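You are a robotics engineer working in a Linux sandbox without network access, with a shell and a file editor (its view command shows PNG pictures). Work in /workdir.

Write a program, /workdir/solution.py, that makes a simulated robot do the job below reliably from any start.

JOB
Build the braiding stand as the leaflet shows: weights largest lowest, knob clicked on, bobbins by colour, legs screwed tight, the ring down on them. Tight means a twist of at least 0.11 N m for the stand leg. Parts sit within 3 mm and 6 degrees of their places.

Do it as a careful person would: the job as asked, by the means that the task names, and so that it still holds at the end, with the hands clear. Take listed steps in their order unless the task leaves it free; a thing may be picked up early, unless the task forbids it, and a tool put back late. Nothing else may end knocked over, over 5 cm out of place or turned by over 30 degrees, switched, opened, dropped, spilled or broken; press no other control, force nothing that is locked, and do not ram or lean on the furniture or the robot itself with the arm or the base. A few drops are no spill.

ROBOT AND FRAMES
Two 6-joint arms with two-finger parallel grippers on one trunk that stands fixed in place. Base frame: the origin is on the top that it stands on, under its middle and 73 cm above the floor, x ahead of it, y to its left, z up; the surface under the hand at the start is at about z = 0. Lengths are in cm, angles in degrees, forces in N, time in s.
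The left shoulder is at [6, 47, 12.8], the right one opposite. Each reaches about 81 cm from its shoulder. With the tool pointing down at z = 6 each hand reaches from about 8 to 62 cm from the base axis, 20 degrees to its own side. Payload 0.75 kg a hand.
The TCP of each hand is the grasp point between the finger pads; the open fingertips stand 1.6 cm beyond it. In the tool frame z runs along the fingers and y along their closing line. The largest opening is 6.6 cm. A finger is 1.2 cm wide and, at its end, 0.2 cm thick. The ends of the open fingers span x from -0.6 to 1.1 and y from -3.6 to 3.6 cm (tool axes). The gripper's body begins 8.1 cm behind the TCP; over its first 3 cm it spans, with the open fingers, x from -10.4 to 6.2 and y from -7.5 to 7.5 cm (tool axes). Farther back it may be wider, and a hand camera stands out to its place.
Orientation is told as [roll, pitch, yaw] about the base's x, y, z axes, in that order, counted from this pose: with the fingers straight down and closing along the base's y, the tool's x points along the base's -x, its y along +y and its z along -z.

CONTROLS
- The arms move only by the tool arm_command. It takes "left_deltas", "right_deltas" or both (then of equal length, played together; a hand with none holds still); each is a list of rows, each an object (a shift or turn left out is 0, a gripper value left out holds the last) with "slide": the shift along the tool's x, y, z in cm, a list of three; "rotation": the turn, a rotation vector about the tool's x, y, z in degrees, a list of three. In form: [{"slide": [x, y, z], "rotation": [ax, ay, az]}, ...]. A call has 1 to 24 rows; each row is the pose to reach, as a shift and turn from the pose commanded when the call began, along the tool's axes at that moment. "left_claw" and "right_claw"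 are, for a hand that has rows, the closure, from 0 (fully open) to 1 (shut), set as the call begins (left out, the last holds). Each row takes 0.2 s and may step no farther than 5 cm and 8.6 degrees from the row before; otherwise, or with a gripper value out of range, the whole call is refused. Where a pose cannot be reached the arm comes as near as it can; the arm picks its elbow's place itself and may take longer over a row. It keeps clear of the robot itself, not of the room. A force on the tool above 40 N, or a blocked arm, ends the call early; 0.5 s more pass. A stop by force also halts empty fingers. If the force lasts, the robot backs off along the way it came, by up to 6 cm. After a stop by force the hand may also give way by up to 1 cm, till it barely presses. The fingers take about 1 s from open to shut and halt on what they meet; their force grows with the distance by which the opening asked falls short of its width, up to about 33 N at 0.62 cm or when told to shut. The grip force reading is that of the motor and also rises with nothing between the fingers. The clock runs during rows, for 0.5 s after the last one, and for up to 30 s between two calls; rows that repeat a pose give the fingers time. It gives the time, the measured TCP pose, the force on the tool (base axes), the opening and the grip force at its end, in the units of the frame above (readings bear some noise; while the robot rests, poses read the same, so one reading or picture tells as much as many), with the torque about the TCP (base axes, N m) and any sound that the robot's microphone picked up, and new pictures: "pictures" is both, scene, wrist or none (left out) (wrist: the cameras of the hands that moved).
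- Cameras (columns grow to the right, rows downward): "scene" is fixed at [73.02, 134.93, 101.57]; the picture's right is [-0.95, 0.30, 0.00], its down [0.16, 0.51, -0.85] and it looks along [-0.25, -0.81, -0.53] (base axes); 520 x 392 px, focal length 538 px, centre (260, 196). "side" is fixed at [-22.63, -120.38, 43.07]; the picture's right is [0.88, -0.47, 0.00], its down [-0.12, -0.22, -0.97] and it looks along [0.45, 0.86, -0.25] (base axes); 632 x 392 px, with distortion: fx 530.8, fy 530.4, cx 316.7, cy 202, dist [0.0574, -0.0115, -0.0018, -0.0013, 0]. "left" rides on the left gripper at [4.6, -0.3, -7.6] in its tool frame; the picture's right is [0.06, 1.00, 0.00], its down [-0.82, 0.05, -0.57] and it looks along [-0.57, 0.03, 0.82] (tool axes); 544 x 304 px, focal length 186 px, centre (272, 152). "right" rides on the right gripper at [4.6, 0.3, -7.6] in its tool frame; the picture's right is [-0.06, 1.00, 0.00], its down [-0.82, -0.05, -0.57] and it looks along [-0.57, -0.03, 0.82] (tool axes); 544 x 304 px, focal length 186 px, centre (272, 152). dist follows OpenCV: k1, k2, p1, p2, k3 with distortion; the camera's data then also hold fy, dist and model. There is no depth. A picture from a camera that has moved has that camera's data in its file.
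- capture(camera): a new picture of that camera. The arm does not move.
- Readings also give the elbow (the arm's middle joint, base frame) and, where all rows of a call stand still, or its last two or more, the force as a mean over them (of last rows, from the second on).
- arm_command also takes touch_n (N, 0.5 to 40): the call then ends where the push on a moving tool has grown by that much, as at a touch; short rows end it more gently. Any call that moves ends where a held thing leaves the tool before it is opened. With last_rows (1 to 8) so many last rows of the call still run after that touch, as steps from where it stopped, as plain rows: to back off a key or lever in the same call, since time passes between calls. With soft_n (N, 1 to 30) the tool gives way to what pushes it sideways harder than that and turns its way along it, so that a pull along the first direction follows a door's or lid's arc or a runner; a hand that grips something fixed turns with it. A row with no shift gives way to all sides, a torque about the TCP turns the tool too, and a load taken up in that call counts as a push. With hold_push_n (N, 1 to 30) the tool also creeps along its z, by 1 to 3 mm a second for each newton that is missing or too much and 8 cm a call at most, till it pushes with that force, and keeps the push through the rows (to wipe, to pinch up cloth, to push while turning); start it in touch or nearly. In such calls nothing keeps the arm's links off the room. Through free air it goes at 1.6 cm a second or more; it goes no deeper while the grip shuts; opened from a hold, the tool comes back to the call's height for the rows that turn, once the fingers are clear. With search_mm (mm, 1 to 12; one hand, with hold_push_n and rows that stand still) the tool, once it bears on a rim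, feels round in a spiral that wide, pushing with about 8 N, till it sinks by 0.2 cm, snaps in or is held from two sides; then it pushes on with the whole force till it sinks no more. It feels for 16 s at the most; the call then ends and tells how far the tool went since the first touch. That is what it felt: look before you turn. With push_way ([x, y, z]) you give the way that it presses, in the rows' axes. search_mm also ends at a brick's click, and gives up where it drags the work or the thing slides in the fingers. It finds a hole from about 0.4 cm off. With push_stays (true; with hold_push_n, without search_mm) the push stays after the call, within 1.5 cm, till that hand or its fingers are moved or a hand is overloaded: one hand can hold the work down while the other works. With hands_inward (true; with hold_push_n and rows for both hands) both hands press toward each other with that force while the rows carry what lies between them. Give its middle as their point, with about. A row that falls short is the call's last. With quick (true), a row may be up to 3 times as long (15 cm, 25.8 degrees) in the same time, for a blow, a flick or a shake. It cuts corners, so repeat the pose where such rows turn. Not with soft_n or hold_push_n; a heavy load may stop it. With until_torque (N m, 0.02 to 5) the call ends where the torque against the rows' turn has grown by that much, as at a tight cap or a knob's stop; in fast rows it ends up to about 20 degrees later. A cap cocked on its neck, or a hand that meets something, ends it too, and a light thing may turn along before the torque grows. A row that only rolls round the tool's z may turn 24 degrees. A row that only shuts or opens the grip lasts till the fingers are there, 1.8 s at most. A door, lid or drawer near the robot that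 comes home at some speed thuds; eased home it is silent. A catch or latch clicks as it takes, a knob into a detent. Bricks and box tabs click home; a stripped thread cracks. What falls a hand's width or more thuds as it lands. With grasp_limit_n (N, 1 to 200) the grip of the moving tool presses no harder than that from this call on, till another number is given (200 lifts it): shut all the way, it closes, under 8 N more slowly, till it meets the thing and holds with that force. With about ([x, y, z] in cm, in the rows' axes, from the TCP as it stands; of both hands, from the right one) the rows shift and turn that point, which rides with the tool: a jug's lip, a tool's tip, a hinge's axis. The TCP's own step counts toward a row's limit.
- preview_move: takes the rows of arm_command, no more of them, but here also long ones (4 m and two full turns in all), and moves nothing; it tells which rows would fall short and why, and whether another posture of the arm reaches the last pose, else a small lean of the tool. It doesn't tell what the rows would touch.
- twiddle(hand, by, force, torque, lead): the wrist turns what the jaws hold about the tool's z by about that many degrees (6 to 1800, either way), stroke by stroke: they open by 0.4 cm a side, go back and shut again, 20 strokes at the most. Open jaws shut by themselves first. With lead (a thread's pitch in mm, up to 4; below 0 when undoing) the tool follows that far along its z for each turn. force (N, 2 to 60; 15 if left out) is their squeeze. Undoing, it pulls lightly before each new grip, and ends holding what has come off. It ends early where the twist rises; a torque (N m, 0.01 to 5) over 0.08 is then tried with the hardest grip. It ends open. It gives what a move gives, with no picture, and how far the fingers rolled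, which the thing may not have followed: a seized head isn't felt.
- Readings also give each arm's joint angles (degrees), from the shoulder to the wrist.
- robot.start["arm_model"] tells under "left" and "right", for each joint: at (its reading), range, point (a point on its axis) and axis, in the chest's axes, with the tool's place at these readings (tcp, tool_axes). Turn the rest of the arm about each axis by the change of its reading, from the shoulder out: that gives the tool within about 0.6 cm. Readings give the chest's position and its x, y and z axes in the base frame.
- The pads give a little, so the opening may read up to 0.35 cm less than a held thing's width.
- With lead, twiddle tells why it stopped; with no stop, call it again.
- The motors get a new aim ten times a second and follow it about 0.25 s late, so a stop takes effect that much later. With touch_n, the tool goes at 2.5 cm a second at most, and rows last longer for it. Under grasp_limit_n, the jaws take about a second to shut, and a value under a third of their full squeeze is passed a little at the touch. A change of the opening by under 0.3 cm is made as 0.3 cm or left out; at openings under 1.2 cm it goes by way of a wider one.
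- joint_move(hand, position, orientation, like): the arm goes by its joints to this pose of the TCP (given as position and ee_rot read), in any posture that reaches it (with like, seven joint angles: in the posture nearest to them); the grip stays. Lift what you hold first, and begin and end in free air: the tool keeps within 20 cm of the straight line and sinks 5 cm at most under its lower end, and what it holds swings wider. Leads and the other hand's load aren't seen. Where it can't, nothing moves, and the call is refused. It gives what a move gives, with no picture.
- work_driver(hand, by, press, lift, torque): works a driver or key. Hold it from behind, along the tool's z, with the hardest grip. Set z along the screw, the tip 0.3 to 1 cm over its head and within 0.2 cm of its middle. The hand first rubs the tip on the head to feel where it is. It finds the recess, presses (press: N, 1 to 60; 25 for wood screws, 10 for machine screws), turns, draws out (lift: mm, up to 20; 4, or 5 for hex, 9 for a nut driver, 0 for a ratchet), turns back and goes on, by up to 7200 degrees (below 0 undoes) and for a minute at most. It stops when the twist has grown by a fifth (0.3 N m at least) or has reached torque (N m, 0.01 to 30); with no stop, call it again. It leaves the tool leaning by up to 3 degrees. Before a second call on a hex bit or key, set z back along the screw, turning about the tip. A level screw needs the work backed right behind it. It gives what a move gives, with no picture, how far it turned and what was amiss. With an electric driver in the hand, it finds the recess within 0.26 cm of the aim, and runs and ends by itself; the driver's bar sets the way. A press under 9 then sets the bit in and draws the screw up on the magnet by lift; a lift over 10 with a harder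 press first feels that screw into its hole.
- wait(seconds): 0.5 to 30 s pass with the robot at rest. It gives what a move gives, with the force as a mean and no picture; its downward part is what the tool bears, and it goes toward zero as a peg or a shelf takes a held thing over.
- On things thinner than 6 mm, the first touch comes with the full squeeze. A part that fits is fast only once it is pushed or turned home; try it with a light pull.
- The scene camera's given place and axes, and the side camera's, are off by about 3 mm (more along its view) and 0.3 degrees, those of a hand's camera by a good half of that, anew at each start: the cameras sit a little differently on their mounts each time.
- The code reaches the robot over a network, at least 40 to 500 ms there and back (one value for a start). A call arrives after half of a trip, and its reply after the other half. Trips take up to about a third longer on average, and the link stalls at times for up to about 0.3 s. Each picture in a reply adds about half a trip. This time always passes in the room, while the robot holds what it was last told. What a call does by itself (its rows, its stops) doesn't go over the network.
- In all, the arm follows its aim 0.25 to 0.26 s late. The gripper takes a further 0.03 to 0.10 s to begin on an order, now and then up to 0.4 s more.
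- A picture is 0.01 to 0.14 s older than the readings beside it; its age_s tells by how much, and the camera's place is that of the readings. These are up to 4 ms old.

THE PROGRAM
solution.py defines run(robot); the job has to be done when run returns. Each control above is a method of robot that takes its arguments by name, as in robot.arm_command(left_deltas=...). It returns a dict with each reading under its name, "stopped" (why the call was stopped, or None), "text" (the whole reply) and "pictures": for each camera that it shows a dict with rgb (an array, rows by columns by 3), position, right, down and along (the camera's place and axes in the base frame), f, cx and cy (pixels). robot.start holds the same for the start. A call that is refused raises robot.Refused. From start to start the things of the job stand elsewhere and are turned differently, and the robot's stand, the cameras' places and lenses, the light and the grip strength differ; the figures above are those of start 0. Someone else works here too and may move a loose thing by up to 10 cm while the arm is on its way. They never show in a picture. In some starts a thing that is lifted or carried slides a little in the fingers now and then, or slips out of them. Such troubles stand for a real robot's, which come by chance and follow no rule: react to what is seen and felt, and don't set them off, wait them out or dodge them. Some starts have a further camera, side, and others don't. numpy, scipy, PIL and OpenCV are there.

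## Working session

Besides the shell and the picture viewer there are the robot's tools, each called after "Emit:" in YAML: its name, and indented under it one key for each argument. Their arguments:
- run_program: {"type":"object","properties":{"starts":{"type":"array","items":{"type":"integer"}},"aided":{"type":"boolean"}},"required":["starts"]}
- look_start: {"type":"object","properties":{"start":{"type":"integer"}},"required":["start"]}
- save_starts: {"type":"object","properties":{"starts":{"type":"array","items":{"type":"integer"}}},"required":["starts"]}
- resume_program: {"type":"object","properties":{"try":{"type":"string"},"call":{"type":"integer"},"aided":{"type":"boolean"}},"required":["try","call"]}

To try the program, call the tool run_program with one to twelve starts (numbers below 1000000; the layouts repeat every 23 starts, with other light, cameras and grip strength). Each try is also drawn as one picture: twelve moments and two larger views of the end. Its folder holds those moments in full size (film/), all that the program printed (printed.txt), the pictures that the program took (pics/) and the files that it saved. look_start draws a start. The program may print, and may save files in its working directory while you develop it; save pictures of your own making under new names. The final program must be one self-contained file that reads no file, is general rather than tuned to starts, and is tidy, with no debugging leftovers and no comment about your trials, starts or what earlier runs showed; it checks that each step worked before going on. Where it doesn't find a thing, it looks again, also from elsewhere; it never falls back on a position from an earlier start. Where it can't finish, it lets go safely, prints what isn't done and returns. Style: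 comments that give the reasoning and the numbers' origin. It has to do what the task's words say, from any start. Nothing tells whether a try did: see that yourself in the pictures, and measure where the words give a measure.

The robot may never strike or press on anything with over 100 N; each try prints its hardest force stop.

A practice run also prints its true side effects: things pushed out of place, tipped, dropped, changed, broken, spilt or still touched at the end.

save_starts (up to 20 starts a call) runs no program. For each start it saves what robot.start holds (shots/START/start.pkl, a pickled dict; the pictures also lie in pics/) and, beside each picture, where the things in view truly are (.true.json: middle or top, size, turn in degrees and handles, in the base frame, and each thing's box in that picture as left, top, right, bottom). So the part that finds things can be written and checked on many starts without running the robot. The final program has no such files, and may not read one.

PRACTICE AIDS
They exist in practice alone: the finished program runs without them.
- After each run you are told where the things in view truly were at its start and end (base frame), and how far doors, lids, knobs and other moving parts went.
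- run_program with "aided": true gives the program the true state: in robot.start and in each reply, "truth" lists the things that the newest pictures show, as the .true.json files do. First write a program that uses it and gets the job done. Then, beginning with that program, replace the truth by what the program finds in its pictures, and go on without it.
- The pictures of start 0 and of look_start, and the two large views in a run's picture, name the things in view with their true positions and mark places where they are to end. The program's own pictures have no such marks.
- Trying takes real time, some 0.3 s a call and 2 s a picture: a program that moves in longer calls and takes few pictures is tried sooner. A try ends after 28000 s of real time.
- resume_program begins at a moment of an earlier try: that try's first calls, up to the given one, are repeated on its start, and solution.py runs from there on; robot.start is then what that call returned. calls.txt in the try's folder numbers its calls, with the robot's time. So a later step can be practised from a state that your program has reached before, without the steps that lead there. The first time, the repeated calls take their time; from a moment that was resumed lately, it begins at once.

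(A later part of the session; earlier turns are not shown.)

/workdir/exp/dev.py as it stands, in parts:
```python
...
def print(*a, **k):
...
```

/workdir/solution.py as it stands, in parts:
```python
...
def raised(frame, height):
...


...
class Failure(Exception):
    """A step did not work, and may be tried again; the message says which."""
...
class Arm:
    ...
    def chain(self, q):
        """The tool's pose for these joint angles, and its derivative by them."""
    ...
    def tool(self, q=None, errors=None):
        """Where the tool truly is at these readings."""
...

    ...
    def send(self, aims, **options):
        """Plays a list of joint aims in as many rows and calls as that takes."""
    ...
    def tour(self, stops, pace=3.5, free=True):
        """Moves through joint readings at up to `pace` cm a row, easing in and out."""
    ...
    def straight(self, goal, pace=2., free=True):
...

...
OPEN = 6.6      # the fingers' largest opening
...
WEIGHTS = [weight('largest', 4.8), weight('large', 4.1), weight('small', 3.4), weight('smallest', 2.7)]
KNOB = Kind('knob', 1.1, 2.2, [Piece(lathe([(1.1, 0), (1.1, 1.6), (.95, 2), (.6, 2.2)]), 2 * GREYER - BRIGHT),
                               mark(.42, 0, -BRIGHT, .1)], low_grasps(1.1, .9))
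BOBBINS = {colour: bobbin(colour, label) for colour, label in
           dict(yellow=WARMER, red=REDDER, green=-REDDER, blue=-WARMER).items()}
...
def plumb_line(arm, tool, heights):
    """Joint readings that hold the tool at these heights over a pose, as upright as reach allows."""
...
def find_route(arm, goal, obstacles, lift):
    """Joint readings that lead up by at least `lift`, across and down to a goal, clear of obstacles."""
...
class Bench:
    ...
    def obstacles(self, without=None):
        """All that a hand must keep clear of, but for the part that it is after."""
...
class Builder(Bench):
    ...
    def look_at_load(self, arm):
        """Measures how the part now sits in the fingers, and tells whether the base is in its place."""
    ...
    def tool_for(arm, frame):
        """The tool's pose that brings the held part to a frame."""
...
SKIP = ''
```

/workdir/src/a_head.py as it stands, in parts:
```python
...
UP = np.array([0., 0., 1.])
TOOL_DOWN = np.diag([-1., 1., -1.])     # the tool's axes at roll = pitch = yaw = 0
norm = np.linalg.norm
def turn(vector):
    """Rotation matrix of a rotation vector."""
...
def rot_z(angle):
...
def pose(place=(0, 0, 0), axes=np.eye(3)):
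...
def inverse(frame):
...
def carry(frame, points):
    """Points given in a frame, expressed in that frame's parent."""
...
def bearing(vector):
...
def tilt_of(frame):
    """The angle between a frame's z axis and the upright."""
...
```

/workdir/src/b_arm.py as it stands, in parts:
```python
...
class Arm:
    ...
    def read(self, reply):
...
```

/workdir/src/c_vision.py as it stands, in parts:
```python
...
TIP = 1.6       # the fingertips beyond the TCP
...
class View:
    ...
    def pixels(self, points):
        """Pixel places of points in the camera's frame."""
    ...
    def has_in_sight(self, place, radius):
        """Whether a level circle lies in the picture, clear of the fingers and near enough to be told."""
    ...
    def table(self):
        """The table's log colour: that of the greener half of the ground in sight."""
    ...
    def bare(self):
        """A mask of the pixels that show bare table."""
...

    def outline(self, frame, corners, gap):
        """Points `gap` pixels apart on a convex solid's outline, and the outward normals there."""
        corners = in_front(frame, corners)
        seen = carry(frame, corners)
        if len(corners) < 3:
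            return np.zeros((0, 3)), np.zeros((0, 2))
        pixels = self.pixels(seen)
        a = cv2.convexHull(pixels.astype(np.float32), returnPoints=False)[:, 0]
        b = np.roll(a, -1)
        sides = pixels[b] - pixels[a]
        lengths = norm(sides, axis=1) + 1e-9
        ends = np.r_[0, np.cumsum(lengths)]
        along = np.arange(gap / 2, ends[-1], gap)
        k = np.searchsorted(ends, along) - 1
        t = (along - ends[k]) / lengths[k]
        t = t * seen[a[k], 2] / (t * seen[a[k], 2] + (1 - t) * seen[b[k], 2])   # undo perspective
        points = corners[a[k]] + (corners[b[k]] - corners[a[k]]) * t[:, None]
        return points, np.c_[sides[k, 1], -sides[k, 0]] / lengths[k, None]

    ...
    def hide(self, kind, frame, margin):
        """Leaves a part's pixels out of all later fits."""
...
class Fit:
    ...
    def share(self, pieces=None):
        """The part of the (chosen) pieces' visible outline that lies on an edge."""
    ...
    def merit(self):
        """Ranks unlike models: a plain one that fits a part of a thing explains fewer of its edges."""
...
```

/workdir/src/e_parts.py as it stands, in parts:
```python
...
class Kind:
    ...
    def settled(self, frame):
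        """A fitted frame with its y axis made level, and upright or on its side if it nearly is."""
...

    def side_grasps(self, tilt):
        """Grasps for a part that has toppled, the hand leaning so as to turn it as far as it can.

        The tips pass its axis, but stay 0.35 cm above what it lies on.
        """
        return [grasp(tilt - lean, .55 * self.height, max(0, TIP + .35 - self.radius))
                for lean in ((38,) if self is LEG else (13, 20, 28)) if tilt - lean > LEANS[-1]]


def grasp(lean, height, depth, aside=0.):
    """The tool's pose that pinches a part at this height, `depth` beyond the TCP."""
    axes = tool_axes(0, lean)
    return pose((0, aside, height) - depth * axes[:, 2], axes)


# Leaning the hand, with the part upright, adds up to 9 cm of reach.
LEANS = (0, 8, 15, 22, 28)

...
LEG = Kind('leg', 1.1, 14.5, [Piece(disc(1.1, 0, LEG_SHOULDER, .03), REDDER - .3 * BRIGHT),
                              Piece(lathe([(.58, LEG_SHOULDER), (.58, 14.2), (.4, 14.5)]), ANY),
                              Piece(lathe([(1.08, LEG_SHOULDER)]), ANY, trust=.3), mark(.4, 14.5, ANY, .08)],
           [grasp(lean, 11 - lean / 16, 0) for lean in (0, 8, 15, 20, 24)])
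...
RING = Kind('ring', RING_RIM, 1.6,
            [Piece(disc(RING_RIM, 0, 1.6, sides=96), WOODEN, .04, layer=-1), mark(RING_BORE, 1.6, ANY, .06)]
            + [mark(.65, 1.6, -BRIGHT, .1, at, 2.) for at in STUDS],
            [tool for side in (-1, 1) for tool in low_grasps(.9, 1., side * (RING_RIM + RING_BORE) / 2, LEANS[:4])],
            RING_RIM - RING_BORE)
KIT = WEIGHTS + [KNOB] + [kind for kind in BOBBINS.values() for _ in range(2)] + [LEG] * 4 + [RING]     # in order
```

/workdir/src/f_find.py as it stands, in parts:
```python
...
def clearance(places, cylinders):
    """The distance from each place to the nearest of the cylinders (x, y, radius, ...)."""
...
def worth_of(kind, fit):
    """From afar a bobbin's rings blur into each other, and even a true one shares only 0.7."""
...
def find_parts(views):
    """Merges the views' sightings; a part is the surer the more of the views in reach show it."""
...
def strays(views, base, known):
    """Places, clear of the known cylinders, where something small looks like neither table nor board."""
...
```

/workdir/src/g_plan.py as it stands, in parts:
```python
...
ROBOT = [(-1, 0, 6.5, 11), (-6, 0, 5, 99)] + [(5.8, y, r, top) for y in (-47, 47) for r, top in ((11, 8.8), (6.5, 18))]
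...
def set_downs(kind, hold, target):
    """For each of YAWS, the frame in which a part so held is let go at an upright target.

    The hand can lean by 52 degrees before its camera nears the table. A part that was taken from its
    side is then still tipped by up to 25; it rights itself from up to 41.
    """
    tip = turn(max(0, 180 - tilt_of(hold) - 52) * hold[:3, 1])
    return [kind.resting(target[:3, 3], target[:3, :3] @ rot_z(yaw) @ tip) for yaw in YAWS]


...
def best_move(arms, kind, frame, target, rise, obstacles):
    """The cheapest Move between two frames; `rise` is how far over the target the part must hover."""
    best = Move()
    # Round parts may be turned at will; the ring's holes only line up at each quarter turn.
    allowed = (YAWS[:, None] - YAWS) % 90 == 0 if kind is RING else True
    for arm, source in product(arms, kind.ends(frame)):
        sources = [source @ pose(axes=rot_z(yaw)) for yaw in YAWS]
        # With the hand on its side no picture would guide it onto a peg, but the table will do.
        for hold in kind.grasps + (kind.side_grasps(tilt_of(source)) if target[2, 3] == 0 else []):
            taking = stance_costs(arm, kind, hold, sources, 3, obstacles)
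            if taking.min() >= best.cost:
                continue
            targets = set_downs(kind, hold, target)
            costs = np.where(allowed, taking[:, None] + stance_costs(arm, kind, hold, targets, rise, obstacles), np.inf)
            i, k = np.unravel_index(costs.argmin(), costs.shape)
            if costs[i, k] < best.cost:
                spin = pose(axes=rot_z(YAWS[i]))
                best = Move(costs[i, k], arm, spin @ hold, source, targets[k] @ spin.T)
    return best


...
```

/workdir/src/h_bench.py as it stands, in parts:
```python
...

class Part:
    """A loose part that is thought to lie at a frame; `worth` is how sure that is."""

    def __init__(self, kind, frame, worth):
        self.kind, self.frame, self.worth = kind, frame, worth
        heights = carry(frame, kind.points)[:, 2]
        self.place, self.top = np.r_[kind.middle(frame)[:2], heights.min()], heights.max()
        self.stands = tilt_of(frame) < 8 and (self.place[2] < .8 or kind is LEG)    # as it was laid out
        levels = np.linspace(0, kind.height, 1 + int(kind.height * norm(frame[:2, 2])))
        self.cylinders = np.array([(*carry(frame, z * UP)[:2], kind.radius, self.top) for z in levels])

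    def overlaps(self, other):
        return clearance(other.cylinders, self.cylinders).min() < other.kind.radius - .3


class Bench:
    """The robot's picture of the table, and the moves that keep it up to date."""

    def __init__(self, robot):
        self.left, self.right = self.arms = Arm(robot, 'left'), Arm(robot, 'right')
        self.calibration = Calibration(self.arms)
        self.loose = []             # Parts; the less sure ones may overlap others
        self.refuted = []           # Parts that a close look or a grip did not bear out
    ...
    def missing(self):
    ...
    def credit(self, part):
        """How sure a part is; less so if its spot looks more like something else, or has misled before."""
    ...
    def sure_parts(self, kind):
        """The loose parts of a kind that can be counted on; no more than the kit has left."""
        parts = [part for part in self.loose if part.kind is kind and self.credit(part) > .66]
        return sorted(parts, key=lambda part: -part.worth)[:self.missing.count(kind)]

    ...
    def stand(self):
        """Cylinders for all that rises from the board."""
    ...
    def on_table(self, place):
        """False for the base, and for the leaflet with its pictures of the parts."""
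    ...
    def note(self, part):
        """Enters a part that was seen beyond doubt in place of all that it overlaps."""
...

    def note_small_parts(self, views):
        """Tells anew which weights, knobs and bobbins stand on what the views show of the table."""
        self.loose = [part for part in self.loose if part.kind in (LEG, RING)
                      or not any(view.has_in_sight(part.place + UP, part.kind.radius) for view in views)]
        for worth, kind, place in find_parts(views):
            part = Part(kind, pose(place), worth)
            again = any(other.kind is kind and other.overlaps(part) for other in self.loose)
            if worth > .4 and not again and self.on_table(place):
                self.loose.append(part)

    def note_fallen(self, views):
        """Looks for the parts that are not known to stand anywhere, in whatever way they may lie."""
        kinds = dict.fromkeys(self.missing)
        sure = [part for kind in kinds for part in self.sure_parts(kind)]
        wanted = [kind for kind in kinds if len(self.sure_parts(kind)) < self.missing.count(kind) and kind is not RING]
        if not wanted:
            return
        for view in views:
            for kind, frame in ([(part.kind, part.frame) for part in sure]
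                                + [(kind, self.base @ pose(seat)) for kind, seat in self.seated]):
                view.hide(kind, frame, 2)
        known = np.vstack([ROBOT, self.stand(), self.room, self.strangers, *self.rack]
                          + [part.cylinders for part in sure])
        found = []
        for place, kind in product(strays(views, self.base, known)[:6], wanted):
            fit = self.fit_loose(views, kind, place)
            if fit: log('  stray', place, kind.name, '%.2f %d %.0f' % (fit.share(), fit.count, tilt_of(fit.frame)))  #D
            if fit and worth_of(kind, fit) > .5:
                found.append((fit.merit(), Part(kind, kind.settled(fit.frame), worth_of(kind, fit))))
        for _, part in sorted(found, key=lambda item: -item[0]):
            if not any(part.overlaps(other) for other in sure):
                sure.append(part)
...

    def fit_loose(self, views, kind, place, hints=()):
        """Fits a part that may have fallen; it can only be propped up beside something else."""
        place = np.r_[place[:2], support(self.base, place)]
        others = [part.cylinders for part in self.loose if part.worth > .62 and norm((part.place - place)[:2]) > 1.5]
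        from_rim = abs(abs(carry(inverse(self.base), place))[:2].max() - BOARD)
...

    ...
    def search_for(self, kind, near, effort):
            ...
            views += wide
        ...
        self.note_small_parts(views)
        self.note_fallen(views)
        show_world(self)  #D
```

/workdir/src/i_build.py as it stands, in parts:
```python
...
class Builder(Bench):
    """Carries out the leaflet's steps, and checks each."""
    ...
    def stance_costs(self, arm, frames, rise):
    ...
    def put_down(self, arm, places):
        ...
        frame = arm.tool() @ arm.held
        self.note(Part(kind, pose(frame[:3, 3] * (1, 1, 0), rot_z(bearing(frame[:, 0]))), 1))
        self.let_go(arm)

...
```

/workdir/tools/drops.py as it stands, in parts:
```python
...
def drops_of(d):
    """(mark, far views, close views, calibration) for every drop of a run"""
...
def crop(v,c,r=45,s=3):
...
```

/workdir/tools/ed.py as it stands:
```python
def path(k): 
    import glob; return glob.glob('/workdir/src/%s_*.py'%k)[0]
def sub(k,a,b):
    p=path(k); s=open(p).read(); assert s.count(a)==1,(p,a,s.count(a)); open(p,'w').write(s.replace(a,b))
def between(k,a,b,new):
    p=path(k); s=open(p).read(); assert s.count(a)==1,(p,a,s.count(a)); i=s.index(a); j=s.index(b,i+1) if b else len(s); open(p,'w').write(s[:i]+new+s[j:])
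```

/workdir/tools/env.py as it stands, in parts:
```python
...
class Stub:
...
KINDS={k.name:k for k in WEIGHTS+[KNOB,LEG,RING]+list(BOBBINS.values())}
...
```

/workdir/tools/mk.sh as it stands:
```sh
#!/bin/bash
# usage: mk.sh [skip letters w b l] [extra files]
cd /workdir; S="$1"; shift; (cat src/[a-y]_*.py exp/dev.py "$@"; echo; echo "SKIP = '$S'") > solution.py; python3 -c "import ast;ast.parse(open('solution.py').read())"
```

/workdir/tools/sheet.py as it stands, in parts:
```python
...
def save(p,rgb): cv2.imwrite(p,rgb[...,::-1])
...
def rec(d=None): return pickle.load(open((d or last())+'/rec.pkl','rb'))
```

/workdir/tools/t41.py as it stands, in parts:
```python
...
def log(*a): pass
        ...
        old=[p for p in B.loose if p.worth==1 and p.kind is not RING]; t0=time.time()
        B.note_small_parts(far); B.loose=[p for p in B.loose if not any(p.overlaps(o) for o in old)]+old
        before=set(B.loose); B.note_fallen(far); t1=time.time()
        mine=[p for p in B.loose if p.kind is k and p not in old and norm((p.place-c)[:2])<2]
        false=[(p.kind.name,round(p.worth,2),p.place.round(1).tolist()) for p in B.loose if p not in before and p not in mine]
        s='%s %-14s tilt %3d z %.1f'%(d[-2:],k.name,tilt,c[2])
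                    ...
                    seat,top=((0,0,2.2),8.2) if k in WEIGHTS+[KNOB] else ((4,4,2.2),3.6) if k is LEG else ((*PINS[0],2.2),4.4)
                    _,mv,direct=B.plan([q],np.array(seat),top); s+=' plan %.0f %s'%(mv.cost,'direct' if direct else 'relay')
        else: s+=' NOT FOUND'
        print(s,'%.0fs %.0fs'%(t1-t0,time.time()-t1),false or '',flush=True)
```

```bash
cd /workdir && cat > /tmp/e5.py <<'EOF'
exec(open('/workdir/tools/ed.py').read())
between('e', '    def side_grasps(self', '\n\ndef grasp(', '''    def side_grasps(self, tilt):
        """Grasps for a part that has toppled; the tips pass its axis, but stay 0.35 cm above the table.

        The hand leans so as to turn it up as far as it can. Where there is no room beside a short
        part, a grasp by its ends at least serves to lay it somewhere else.
        """
        depth = max(0, TIP + .35 - self.radius)
        grasps = [grasp(tilt - lean, .55 * self.height, depth)
                  for lean in ((38,) if self is LEG else (13, 20, 28)) if tilt - lean > LEANS[-1]]
        if abs(tilt - 90) < 15 and abs(self.height - self.width) < .3:
            grasps.append(pose(self.height / 2 * UP, turn((90, 0, 0))) @ grasp(0, 0, depth))
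        return grasps


def by_its_ends(hold):
    return abs(hold[2, 1]) > .7
''')
sub('g', '''    tip = turn(max(0, 180 - tilt_of(hold) - 52) * hold[:3, 1])
''', '''    tip = TOOL_DOWN @ hold[:3, :3].T if by_its_ends(hold) else turn(max(0, 180 - tilt_of(hold) - 52) * hold[:3, 1])
''')
sub('g', '''            taking = stance_costs(arm, kind, hold, sources, 3, obstacles)
''', '''            # A part that is taken by its ends still has to be stood up by a further move.
            taking = stance_costs(arm, kind, hold, sources, 3, obstacles) + 14 * by_its_ends(hold)
''')
sub('i', '''        self.note(Part(kind, pose(frame[:3, 3] * (1, 1, 0), rot_z(bearing(frame[:, 0]))), 1))
''', '''        upright = pose(frame[:3, 3] * (1, 1, 0), rot_z(bearing(frame[:, 0])))
        self.note(Part(kind, kind.settled(frame) if by_its_ends(inverse(arm.held)) else upright, 1))
''')
between('h', '    def note_small_parts(self', '    def fit_loose', '''    def note_small_parts(self, views):
        """Tells anew which weights, knobs and bobbins stand on what the views show of the table."""
        def gone(part):     # it takes the sight of bare table to strike off a part that was sure
            middle = part.kind.middle(part.frame)
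            return any(view.has_in_sight(middle, part.kind.radius) and (self.credit(part) < SURE or view.is_bare(middle))
                       for view in views)

        self.loose = [part for part in self.loose if part.kind in (LEG, RING) or not gone(part)]
        for worth, kind, place in find_parts(views):
            part = Part(kind, pose(place), worth)
            again = any(other.kind is kind and other.overlaps(part) for other in self.loose)
            if worth > .4 and not again and self.on_table(place):
                self.loose.append(part)

    def note_fallen(self, views, kind):
        """Looks among the things that are not accounted for for a part that may lie in any way."""
        sure = [part for other in set(self.missing) for part in self.sure_parts(other)]
        placed = [(part.kind, part.frame) for part in sure] + [(k, self.base @ pose(seat)) for k, seat in self.seated]
        for view, (other, frame) in product(views, placed):
            view.hide(other, frame, 2)
        known = np.vstack([ROBOT, self.stand(), self.room, self.strangers, *self.rack]
                          + [part.cylinders for part in sure])
        fits = [self.fit_loose(views, kind, place) for place in strays(views, self.base, known)[:10]]
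        for fit in sorted(filter(None, fits), key=lambda fit: -fit.merit()):
            part = Part(kind, kind.settled(fit.frame), worth_of(kind, fit))
            log('  stray', part.place, '%.2f %d %.0f' % (fit.share(), fit.count, tilt_of(fit.frame)))  #D
            if part.worth > .55 and not any(map(part.overlaps, sure)):
                sure.append(part)
                self.note(part)

''')
sub('h', '''        self.note_fallen(views)
''', '''        if kind is not RING and len(self.sure_parts(kind)) < self.missing.count(kind):
            self.note_fallen(views, kind)
''')
sub('h', 'self.credit(part) > .66]', 'self.credit(part) > SURE]')
sub('h', 'part.worth > .62 and', 'part.worth > SURE and')
sub('h', '''class Part:
''', '''SURE = .66      # from afar, true parts are mostly worth more than this and false ones less


class Part:
''')
sub('c', '''    def outline(self, frame''', '''    def is_bare(self, place):
        """Whether bare table shows all around a place that is in sight."""
        column, row = self.pixels(carry(inverse(self.camera), place)).round().astype(int)
        return self.bare[row - 2:row + 3, column - 2:column + 3].all()

    def outline(self, frame''')
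EOF
python3 /tmp/e5.py; python3 - <<'EOF'
s=open('/workdir/tools/t41.py').read()
s=s.replace("B.note_small_parts(far); B.loose=[p for p in B.loose if not any(p.overlaps(o) for o in old)]+old","B.loose=[p for p in B.loose if not (p.kind is k and (p in old or p.worth<.66))]; B.note_small_parts(far); B.loose=[p for p in B.loose if not any(p.overlaps(o) for o in old if o.kind is not k)]+[o for o in old if o.kind is not k]")
s=s.replace("before=set(B.loose); B.note_fallen(far);","before=set(B.loose); ns=len(B.sure_parts(k)); ns<KIT.count(k) and B.note_fallen(far,k);")
s=s.replace("round(p.worth,2)","round(float(p.worth),2)").replace("s+=' NOT FOUND'","s+=' NOT FOUND (%d sure)'%ns").replace("'direct' if direct else 'relay')","'direct' if direct else 'ends' if mv.arm and by_its_ends(mv.hold) else 'relay')")
open('/workdir/tools/t41.py','w').write(s)
EOF
(python3 tools/t41.py 026_start0 026_start1 > /tmp/o1 2>&1 &  python3 tools/t41.py 026_start[2358] 026_start6 > /tmp/o2 2>&1; wait); cat /tmp/o1 /tmp/o2 | grep -v "direct [0-9]*s [0-9]*s $" | cut -c1-170
```

```text
t0 blue bobbin    tilt  90 z 1.6 NOT FOUND (1 sure) 5s 0s 
t0 yellow bobbin  tilt  90 z 1.6 far 0.51   0 e1.0 CLOSE NONE 3s 1s 
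t1 blue bobbin    tilt   0 z 1.8 NOT FOUND (1 sure) 4s 0s 
t1 red bobbin     tilt  90 z 3.8 far 0.77  90 e1.0 close 0.73  90 e0.88 plan 44 ends 4s 5s 
t1 green bobbin   tilt  90 z 1.6 NOT FOUND (1 sure) 6s 0s 
10 blue bobbin    tilt  90 z 1.6 far 0.90  90 e0.3 close 0.63  90 e0.33 plan 19 ends 5s 5s 
10 green bobbin   tilt  90 z 1.6 NOT FOUND (1 sure) 5s 0s 
14 smallest weight tilt 180 z 0.6 far 0.77   0 e0.5 close 0.97   0 e0.48 plan 5 relay 2s 2s 
14 knob           tilt  87 z 1.1 far 0.76   0 e0.4 close 0.96  90 e0.42 plan 12 relay 3s 3s 
14 blue bobbin    tilt   0 z 1.8 NOT FOUND (1 sure) 6s 0s 
14 green bobbin   tilt  90 z 1.6 far 0.90  90 e0.5 close 0.84  90 e0.36 plan 14 relay 6s 6s 
14 leg            tilt   0 z 8.7 NOT FOUND (3 sure) 43s 0s [('leg', 0.58, [20.2, 38.5, -0.1])]
t2 large weight   tilt   0 z 2.8 far 0.87   0 e0.1 close 0.96   0 e0.20 plan 5 direct 8s 1s [('large weight', 0.63, [20.2, 16.6, 0.7]), ('large weight', 0.62, [24.1, 20.2
t2 knob           tilt  87 z 1.1 far 0.67   0 e0.2 close 0.96  90 e0.12 plan 12 relay 3s 3s 
t2 green bobbin   tilt  90 z 1.6 far 0.90  90 e0.1 close 0.80  90 e0.20 plan 16 relay 4s 5s 
t2 blue bobbin    tilt  90 z 1.6 far 0.90  90 e0.2 close 0.92  90 e0.19 plan 14 relay 6s 4s 
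t2 red bobbin     tilt  90 z 3.8 far 0.69  90 e0.1 close 0.54  90 e0.22 plan 22 ends 6s 5s 
t3 largest weight tilt   0 z 2.8 far 0.98   0 e0.9 close 0.99   0 e0.84 plan 11 direct 7s 4s [('largest weight', 0.64, [51.0, -11.8, 1.6]), ('largest weight', 0.65, [65.5
t3 yellow bobbin  tilt  90 z 1.6 far 0.45   0 e0.4 CLOSE NONE 6s 1s [('yellow bobbin', 0.58, [20.6, 0.1, 2.2])]
t3 green bobbin   tilt  90 z 3.9 far 0.90  90 e0.9 close 0.63  90 e0.90 plan 44 relay 7s 5s 
t5 largest weight tilt  51 z 2.2 far 0.92  50 e0.6 close 0.96  50 e0.59 plan 9 direct 5s 4s [('largest weight', 0.78, [17.6, 20.6, 2.2])]
t5 red bobbin     tilt  90 z 3.8 far 0.84  90 e0.4 close 0.61  90 e0.44 plan 20 ends 5s 5s 
t5 green bobbin   tilt  90 z 1.6 far 0.90  90 e0.5 close 0.68  90 e0.58 plan 19 ends 5s 5s 
t5 blue bobbin    tilt  90 z 1.6 far 0.90  90 e0.3 close 0.95  90 e0.44 plan 18 ends 5s 4s 
t5 leg            tilt  33 z 8.5 NOT FOUND (3 sure) 31s 0s [('leg', 0.9, [15.9, 19.5, -0.2]), ('leg', 0.56, [30.6, 13.5, 1.5])]
t6 knob           tilt 180 z 1.1 far 0.87   0 e0.5 close 0.97 180 e0.48 plan 12 relay 2s 3s 
t6 red bobbin     tilt  90 z 3.8 far 0.73  90 e0.4 close 0.53  90 e0.27 plan 20 ends 5s 5s 
t6 blue bobbin    tilt  90 z 1.6 far 0.87  90 e0.3 close 0.62  90 e0.30 plan 19 ends 5s 5s 
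t6 green bobbin   tilt  90 z 1.6 NOT FOUND (1 sure) 5s 0s 
t8 red bobbin     tilt   0 z 3.0 NOT FOUND (1 sure) 7s 0s 
t8 blue bobbin    tilt  90 z 1.6 far 0.90  90 e0.6 close 0.76  90 e0.68 plan 11 relay 7s 5s 
```

```bash
cd /workdir && cat > tools/t42.py <<'EOF'
exec(open('/workdir/tools/env.py').read())
exec(open('/workdir/tools/drops.py').read())
ims=[]
for a in sys.argv[1:]:
    d,name=a.split(':')
    for m,far,close,C in drops_of('runs/026_start'+d):
        if not m['kind'].startswith(name): continue
        k=KINDS[m['kind']]; c=m['centre']
        B=Builder(Stub(rec('runs/026_start'+d)['start'])); B.calibration.state[:]=C.state; B.ceiling=None
        B.loose=[Part(KINDS[n],f,w) for n,f,w in m['loose']]; B.rack=m['rack']; B.room=m['room']; B.strangers=m['strangers']
        def log(*a): print('   ',*a)
        print(a,'true',c,'from',m['where'],'strangers %.1f room %.1f'%(clearance(c[None],B.strangers)[0],clearance(c[None],B.room)[0]),[(p.kind.name,round(float(p.worth),2),round(float(norm((p.place-c)[:2])),1)) for p in B.loose if norm((p.place-c)[:2])<4.5])
        for v in far+close[:1]: ims.append(crop(v,c,36,3))
        B.note_small_parts(far)
        print('   after small',[(p.kind.name,round(float(p.worth),2),round(float(norm((p.place-c)[:2])),1)) for p in B.loose if norm((p.place-c)[:2])<3])
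        B.note_fallen(far,k)
        while len(ims)%5: ims.append(ims[-1]*0)
save('view/a.png',tile(ims,10))
EOF
python3 tools/t42.py 0:blue 0:yellow 1:blue 1:green 10:green 14:blue 3:yellow 6:green 8:red | cut -c1-220
```

```text
0:blue true [ 32.7 -37.5   1.6] from [ 25.18 -40.6    7.29] strangers 15.9 room 26.5 [('yellow bobbin', 0.88, 3.4), ('small weight', 0.67, 3.7)]
   after small []
      stray [ 32.   -37.52  -0.1 ] 0.84 194 92
0:yellow true [ 37.8 -37.    1.6] from [ 34.79 -35.23   7.23] strangers 19.4 room 22.5 []
   after small [('yellow bobbin', 0.51, 1.0)]
      stray [ 37.21 -37.18  -0.11] 0.80 245 91
      stray [ 37.69 -21.14   0.03] 0.48 185 90
      stray [ 46.26 -10.95   0.03] 0.45 155 89
      stray [ 41.26 -12.21  -0.02] 0.57 76 91
      stray [ 24.06 -63.3   -0.05] 0.43 119 0
      stray [ 29.13 -13.97   0.59] 0.40 106 63
      stray [ 44.9  -56.03   0.01] 0.25 89 90
1:blue true [ 16.9 -18.3   1.8] from [ 16.7  -21.11   6.93] strangers 34.6 room 36.1 [('large weight', 1.0, 2.1)]
   after small [('blue bobbin', 0.89, 0.4)]
1:green true [ 35.8 -17.5   1.6] from [ 37.04 -12.78   9.66] strangers 35.6 room 17.2 [('small weight', 0.9, 3.2), ('yellow bobbin', 0.76, 3.1)]
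   after small [('yellow bobbin', 0.61, 2.6)]
      stray [ 36.12 -17.35  -0.1 ] 0.86 222 91
10:green true [27.4 -7.5  1.6] from [25.03 -2.86 10.95] strangers 33.7 room 24.6 [('green bobbin', 0.87, 4.0), ('small weight', 0.43, 4.1), ('yellow bobbin', 0.41, 4.3), ('blue bobbin', 1.0, 2.0)]
   after small [('blue bobbin', 1.0, 2.0)]
      stray [27.27 -7.81 -0.05] 0.86 86 90
14:blue true [ 32.9 -17.4   1.8] from [32.73 -8.74  9.41] strangers 30.0 room 20.8 [('yellow bobbin', 0.88, 2.2), ('small weight', 0.78, 2.6), ('large weight', 0.44, 2.5)]
   after small [('yellow bobbin', 0.89, 0.5), ('small weight', 0.43, 2.3)]
      stray [ 24.12 -16.33  -0.28] 0.68 234 91
      stray [ 24.3  -19.68  -0.01] 0.28 127 91
3:yellow true [ 30.5 -21.7   1.6] from [ 36.95 -19.61  10.62] strangers 30.8 room 21.7 [('red bobbin', 0.88, 3.6), ('yellow bobbin', 0.5, 3.4)]
   after small [('yellow bobbin', 0.45, 0.4)]
      stray [ 29.75 -21.61  -0.09] 0.86 143 91
      stray [ 26.86 -25.02   0.65] 0.49 48 90
      stray [ 48.18 -20.36   0.32] 0.41 65 57
      stray [20.63  0.1   2.18] 0.38 69 64
      stray [26.01 10.2  -0.02] 0.22 67 89
6:green true [ 34.7 -18.9   1.6] from [ 26.29 -13.    11.27] strangers 34.5 room 17.3 [('blue bobbin', 1.0, 3.8)]
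   after small []
      stray [ 34.69 -19.18  -0.  ] 0.66 152 90
      stray [ 34.68 -19.17   0.  ] 0.61 117 90
8:red true [ 24.6 -15.8   3. ] from [ 24.86 -16.4    9.6 ] strangers 36.2 room 27.4 [('yellow bobbin', 0.88, 2.9), ('large weight', 0.5, 2.8), ('small weight', 0.47, 2.8), ('large weight', 1.0, 1.2)]
   after small [('yellow bobbin', 0.88, 2.9), ('large weight', 1.0, 1.2)]
      stray [ 23.31 -15.13   0.26] 0.49 114 42
```

View /workdir/view/a.png

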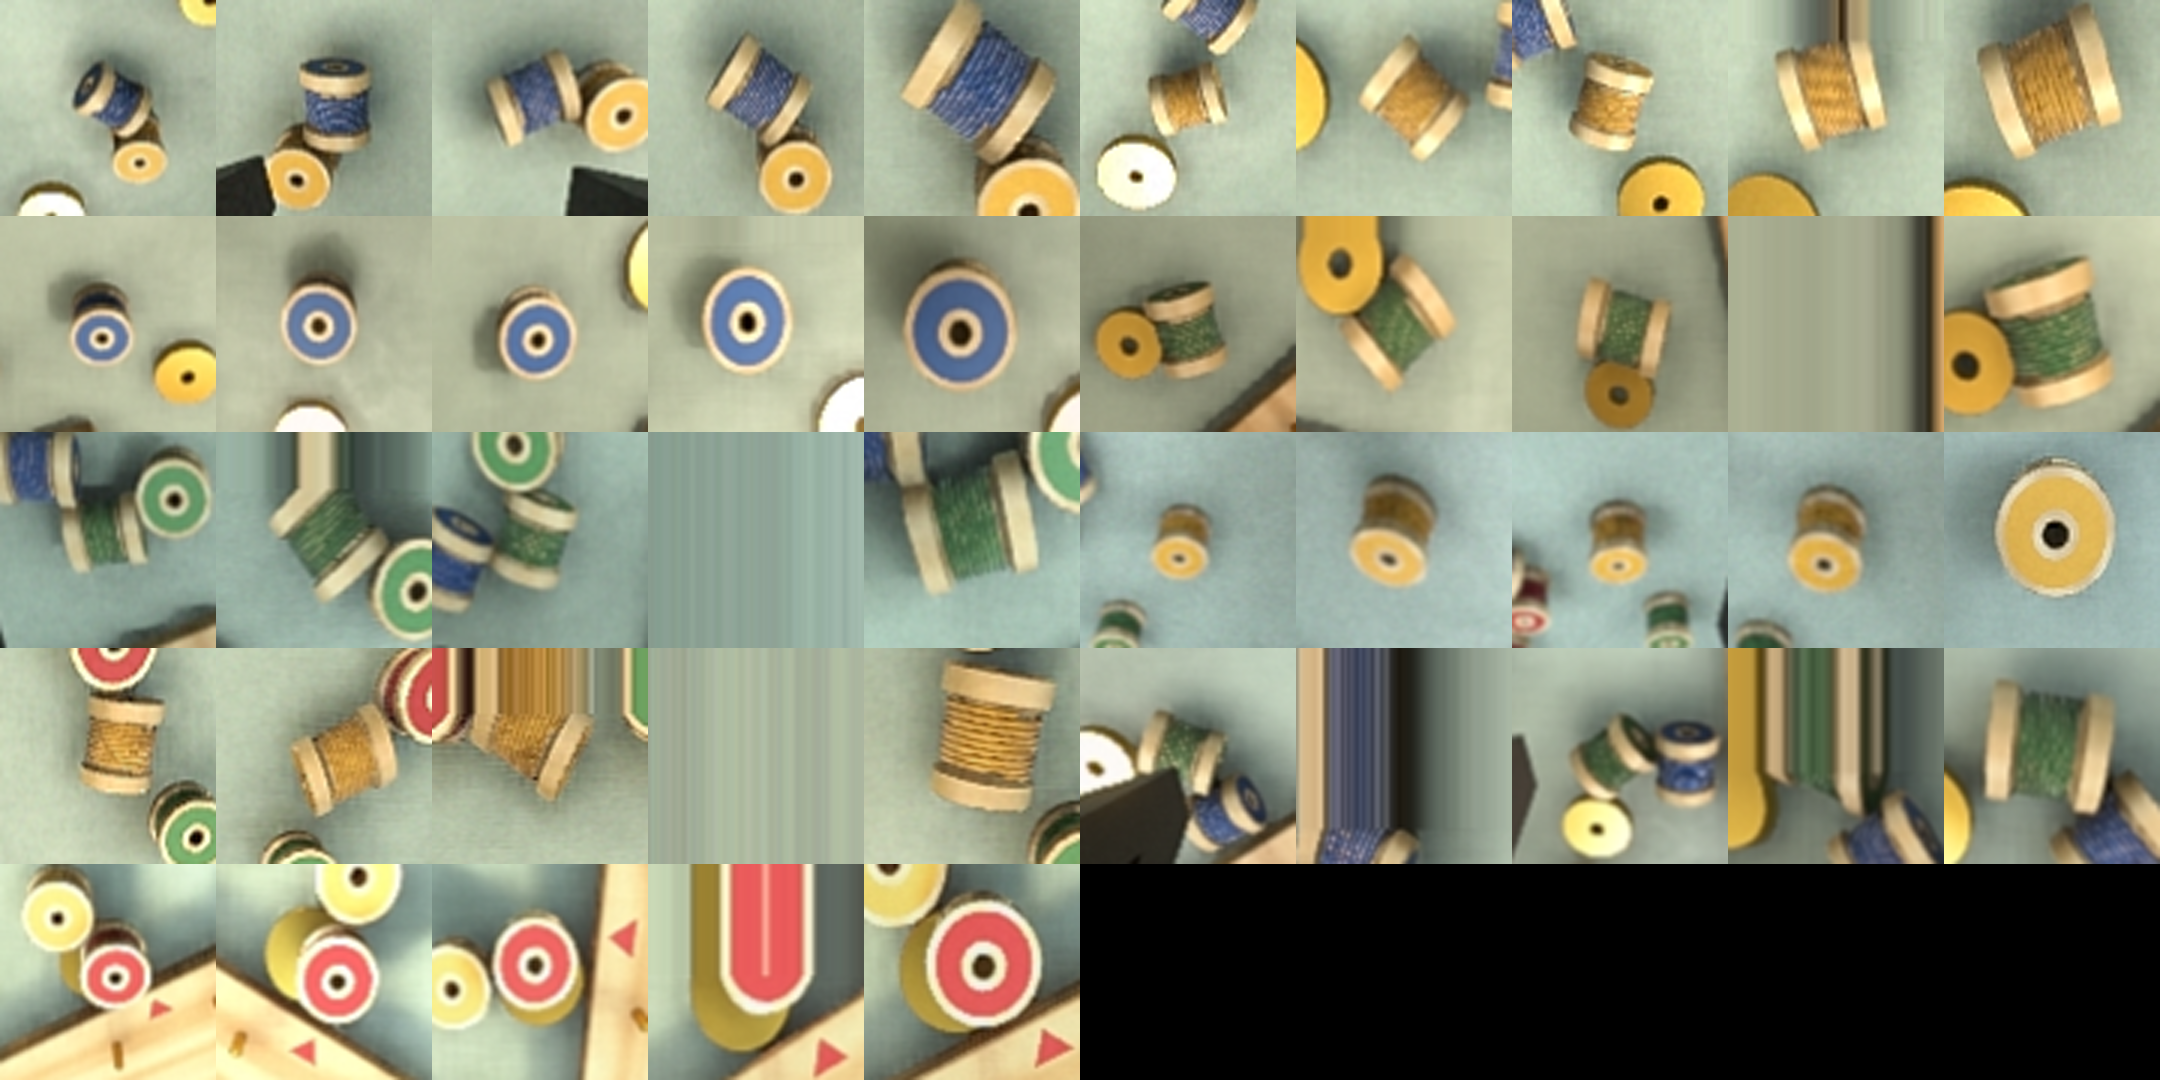

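```bash
cd /workdir && cat > /tmp/e6.py <<'EOF'
exec(open('/workdir/tools/ed.py').read())
between('h', '        levels = np.linspace(0, kind.height, 1 + int(kind.height * norm', '\n\nclass Bench', '''        slant, half = norm(frame[:2, 2]), max(0, kind.height / 2 - kind.radius)
        self.cylinders = np.array([(*(self.place + along * frame[:3, 2])[:2], kind.radius * (1 + slant / 4), self.top)
                                   for along in np.linspace(-half, half, 1 + int(2 * half * slant))])

    def overlaps(self, other):
        """Whether both cannot be true; what has fallen may well lie on or against something."""
        radii = self.kind.radius, other.kind.radius
        return norm((self.place - other.place)[:2]) < (sum(radii) - .3 if self.stands and other.stands else max(radii))

    def repeats(self, other):
        return self.kind is other.kind and self.overlaps(other)
''')
between('h', '        def gone(part):', '    def note_fallen', '''        def outdated(part):     # it takes the sight of bare table to strike off a part that was sure
            middle = part.kind.middle(part.frame)
            return any(new.worth > SURE and new.repeats(part) for new in fresh) or any(
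                view.has_in_sight(middle, part.kind.radius) and (self.credit(part) < SURE or view.is_bare(middle))
                for view in views)

        fresh = [Part(kind, pose(place), worth) for worth, kind, place in find_parts(views)]
        self.loose = [part for part in self.loose if part.kind in (LEG, RING) or not outdated(part)]
        for part in fresh:
            if part.worth > .4 and self.on_table(part.place) and not any(map(part.repeats, self.loose)):
                self.loose.append(part)

''')
EOF
python3 /tmp/e6.py; (python3 tools/t41.py 026_start0 026_start1 > /tmp/o1 2>&1 &  python3 tools/t41.py 026_start[2358] 026_start6 > /tmp/o2 2>&1; wait); cat /tmp/o1 /tmp/o2 | grep -v "direct [0-9]*s [0-9]*s $" | cut -c1-130
```

```text
t0 blue bobbin    tilt  90 z 1.6 far 0.90  90 e0.7 close 0.82  90 e0.70 plan 14 relay 5s 5s 
t0 yellow bobbin  tilt  90 z 1.6 far 0.90  90 e0.6 close 0.75  90 e0.70 plan 19 ends 8s 5s [('yellow bobbin', 0.65, [46.3, -11.0, 
t1 blue bobbin    tilt   0 z 1.8 NOT FOUND (1 sure) 5s 0s 
t1 red bobbin     tilt  90 z 3.8 far 0.77  90 e1.0 close 0.73  90 e0.88 plan 44 ends 6s 5s 
t1 green bobbin   tilt  90 z 1.6 far 0.90  90 e0.4 close 0.82  90 e0.26 plan 18 ends 6s 5s 
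10 large weight   tilt  21 z 3.5 far 0.96  16 e0.5 close 0.96   0 e0.59 plan 2 direct 5s 1s [('large weight', 0.58, [10.7, -17.1, 
10 knob           tilt   0 z 3.3 far 0.96   0 e0.3 close 0.95   0 e0.17 plan 4 direct 6s 1s [('knob', 0.88, [30.5, 5.8, 2.2])]
10 blue bobbin    tilt  90 z 1.6 far 0.90  90 e0.3 close 0.82  90 e0.29 plan 19 ends 6s 5s 
10 green bobbin   tilt  90 z 1.6 far 0.90  90 e0.3 close 0.78  90 e0.45 plan 46 relay 5s 6s 
14 smallest weight tilt 180 z 0.6 far 0.77   0 e0.5 close 0.97   0 e0.48 plan 6 relay 2s 2s 
14 largest weight tilt  32 z 3.9 far 0.89  33 e0.5 close 0.90  17 e0.54 plan 2 direct 4s 1s [('largest weight', 0.6, [25.0, 25.0, 
14 knob           tilt  87 z 1.1 far 0.76   0 e0.4 close 0.96  90 e0.42 plan 12 relay 3s 3s 
14 blue bobbin    tilt   0 z 1.8 NOT FOUND (1 sure) 6s 0s [('blue bobbin', 0.88, [24.1, -16.3, -0.3])]
14 green bobbin   tilt  90 z 1.6 far 0.90  90 e0.5 close 0.84  90 e0.36 plan 14 relay 5s 5s 
14 leg            tilt   0 z 8.7 NOT FOUND (3 sure) 45s 0s [('leg', 0.58, [20.2, 38.5, -0.1])]
t2 large weight   tilt   0 z 2.8 far 0.87   0 e0.1 close 0.96   0 e0.20 plan 5 direct 8s 1s [('large weight', 0.6, [17.0, -17.6, -
t2 knob           tilt  87 z 1.1 far 0.67   0 e0.2 close 0.96  90 e0.12 plan 12 relay 3s 3s 
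t2 green bobbin   tilt  90 z 1.6 far 0.90  90 e0.1 close 0.80  90 e0.20 plan 16 relay 5s 5s 
t2 blue bobbin    tilt  90 z 1.6 far 0.90  90 e0.2 close 0.92  90 e0.19 plan 14 relay 6s 4s 
t2 red bobbin     tilt  90 z 3.8 far 0.69  90 e0.1 close 0.54  90 e0.22 plan 22 ends 6s 5s 
t3 largest weight tilt   0 z 2.8 far 0.98   0 e0.9 close 0.99   0 e0.84 plan 11 direct 7s 4s [('largest weight', 0.64, [51.0, -11.
t3 yellow bobbin  tilt  90 z 1.6 far 0.90  90 e0.8 close 0.76  90 e0.71 plan 27 relay 6s 6s [('yellow bobbin', 0.58, [20.6, 0.1, 2
t3 green bobbin   tilt  90 z 3.9 far 0.90  90 e0.9 close 0.63  90 e0.90 plan 44 relay 8s 6s 
t5 largest weight tilt  51 z 2.2 far 0.92  50 e0.6 close 0.96  50 e0.59 plan 9 direct 6s 5s [('largest weight', 0.78, [17.6, 20.6,
t5 red bobbin     tilt  90 z 3.8 far 0.84  90 e0.4 close 0.61  90 e0.44 plan 20 ends 5s 5s 
t5 green bobbin   tilt  90 z 1.6 far 0.90  90 e0.5 close 0.68  90 e0.58 plan 19 ends 5s 4s 
t5 blue bobbin    tilt  90 z 1.6 far 0.90  90 e0.3 close 0.95  90 e0.44 plan 18 ends 5s 4s 
t5 leg            tilt  33 z 8.5 NOT FOUND (3 sure) 30s 0s [('leg', 0.9, [15.9, 19.5, -0.2]), ('leg', 0.84, [17.1, 17.6, 2.2]), ('
t6 knob           tilt 180 z 1.1 far 0.87   0 e0.5 close 0.97 180 e0.48 plan 12 relay 2s 3s 
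t6 red bobbin     tilt  90 z 3.8 far 0.73  90 e0.4 close 0.53  90 e0.27 plan 20 ends 5s 5s 
t6 blue bobbin    tilt  90 z 1.6 far 0.87  90 e0.3 close 0.62  90 e0.30 plan 19 ends 4s 5s 
t6 green bobbin   tilt  90 z 1.6 far 0.86  90 e0.3 close 0.80  90 e0.29 plan 15 relay 5s 4s 
t8 large weight   tilt   0 z 0.6 far 0.99   0 e0.5 close 0.95   0 e0.57 plan 3 direct 7s 1s [('large weight', 0.63, [18.2, 15.8, -
t8 blue bobbin    tilt  90 z 1.6 far 0.90  90 e0.6 close 0.76  90 e0.68 plan 11 relay 6s 5s 
t8 yellow bobbin  tilt   0 z 4.0 far 0.90  18 e0.7 close 0.93   0 e0.35 plan 1 direct 9s 2s [('yellow bobbin', 0.61, [18.8, 16.6, 
```

```bash
cd /workdir && cat > /tmp/e7.py <<'EOF'
exec(open('/workdir/tools/ed.py').read())
between('h', '        fits = [self.fit_loose(views, kind, place) for', '    def fit_loose', '''        found = []
        for place in strays(views, self.base, known)[:10]:
            fit = self.fit_loose(views, kind, place)
            if fit and worth_of(kind, fit) > .55:
                part = Part(kind, kind.settled(fit.frame), worth_of(kind, fit))
                log('  stray', part.place, '%.2f %d %.0f' % (fit.share(), fit.count, tilt_of(fit.frame)))  #D
                if not any(map(part.overlaps, sure)):
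                    found.append((self.credit(part) + .3 * fit.share(), part))
        if found:
            self.note(max(found, key=lambda item: item[0])[1])

''')
EOF
python3 /tmp/e7.py; cat > exp/drop2.py <<'EOF'

# ---- development: deliberate drops on the way, to practise the recovery
plain_take, plain_install, plain_build = Builder.take, Builder.install, Builder.build
def noted_install(self, kind, seat, top):
    self.dropping = self.rng.random() < (.25 if kind in WEIGHTS else .6 if kind is KNOB else 0 if kind is RING else .35)
    self.goal = (seat, top)
    return plain_install(self, kind, seat, top)
def dropping_take(self, part, move):
    if not plain_take(self, part, move): return False
    if not self.dropping: return True
    self.dropping = False; arm, rng, kind = move.arm, self.rng, part.kind
    r = rng.random(); frac = 0 if r < .25 else 1 if r > .85 else rng.uniform(.3, .85)
    seat, top = self.goal
    goal = raised(move.target, top + 2 - seat[2]) @ move.hold
    stops = [arm.q] + find_route(arm, goal, self.obstacles(), 0)
    fine = np.vstack([np.linspace(a, b, 30) for a, b in zip(stops, stops[1:])])
    xy = np.array([arm.chain(q)[0][:2, 3] for q in fine]); s = np.r_[0, np.cumsum(norm(np.diff(xy, axis=0), axis=1))]
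    at = lambda d: fine[min(len(fine) - 1, np.searchsorted(s, d))]
    if frac: arm.tour([at(s[-1] * frac * t) for t in (.1, .3, .5, .7, 1)])
    if frac == 1:
        self.look_at_load(arm); arm.straight(self.tool_for(arm, raised(move.target, top + .5 - seat[2])))
    aims = [arm.aim] * 4 if frac == 1 else [at(s[-1] * frac + 2.5 * k) + arm.middle for k in (1, 2, 3, 3)] if frac else [q + arm.middle for q in plumb_line(arm, arm.tool(), (.5, 1, 1.5, 1.5))]
    with suppress(Failure): arm.send(aims, **{arm.side + '_claw': max(0, 1 - (kind.width + .7) / OPEN)})
    log('DROP', kind.name, '%.2f' % frac, arm.tool()[:3, 3])
    arm.reply['stopped'] = 'the held thing left the tool'
    raise Failure('dropped on purpose')
def seeded_build(self):
    global KIT
    self.rng = np.random.default_rng(int(abs(self.left.q[0] * 100 + self.right.q[0] * 1000)))
    if 'w' in SKIP: KIT = KIT[5:]; self.click_knob = lambda: None
    if 'b' in SKIP: KIT = [k for k in KIT if k not in BOBBINS.values()]
    plain_build(self)
Builder.take, Builder.install, Builder.build = dropping_take, noted_install, seeded_build
EOF
tools/mk.sh 'l' exp/drop2.py; python3 tools/lint.py solution.py
```

```text
undefined set()
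unused {'__getattr__', '_'}
```

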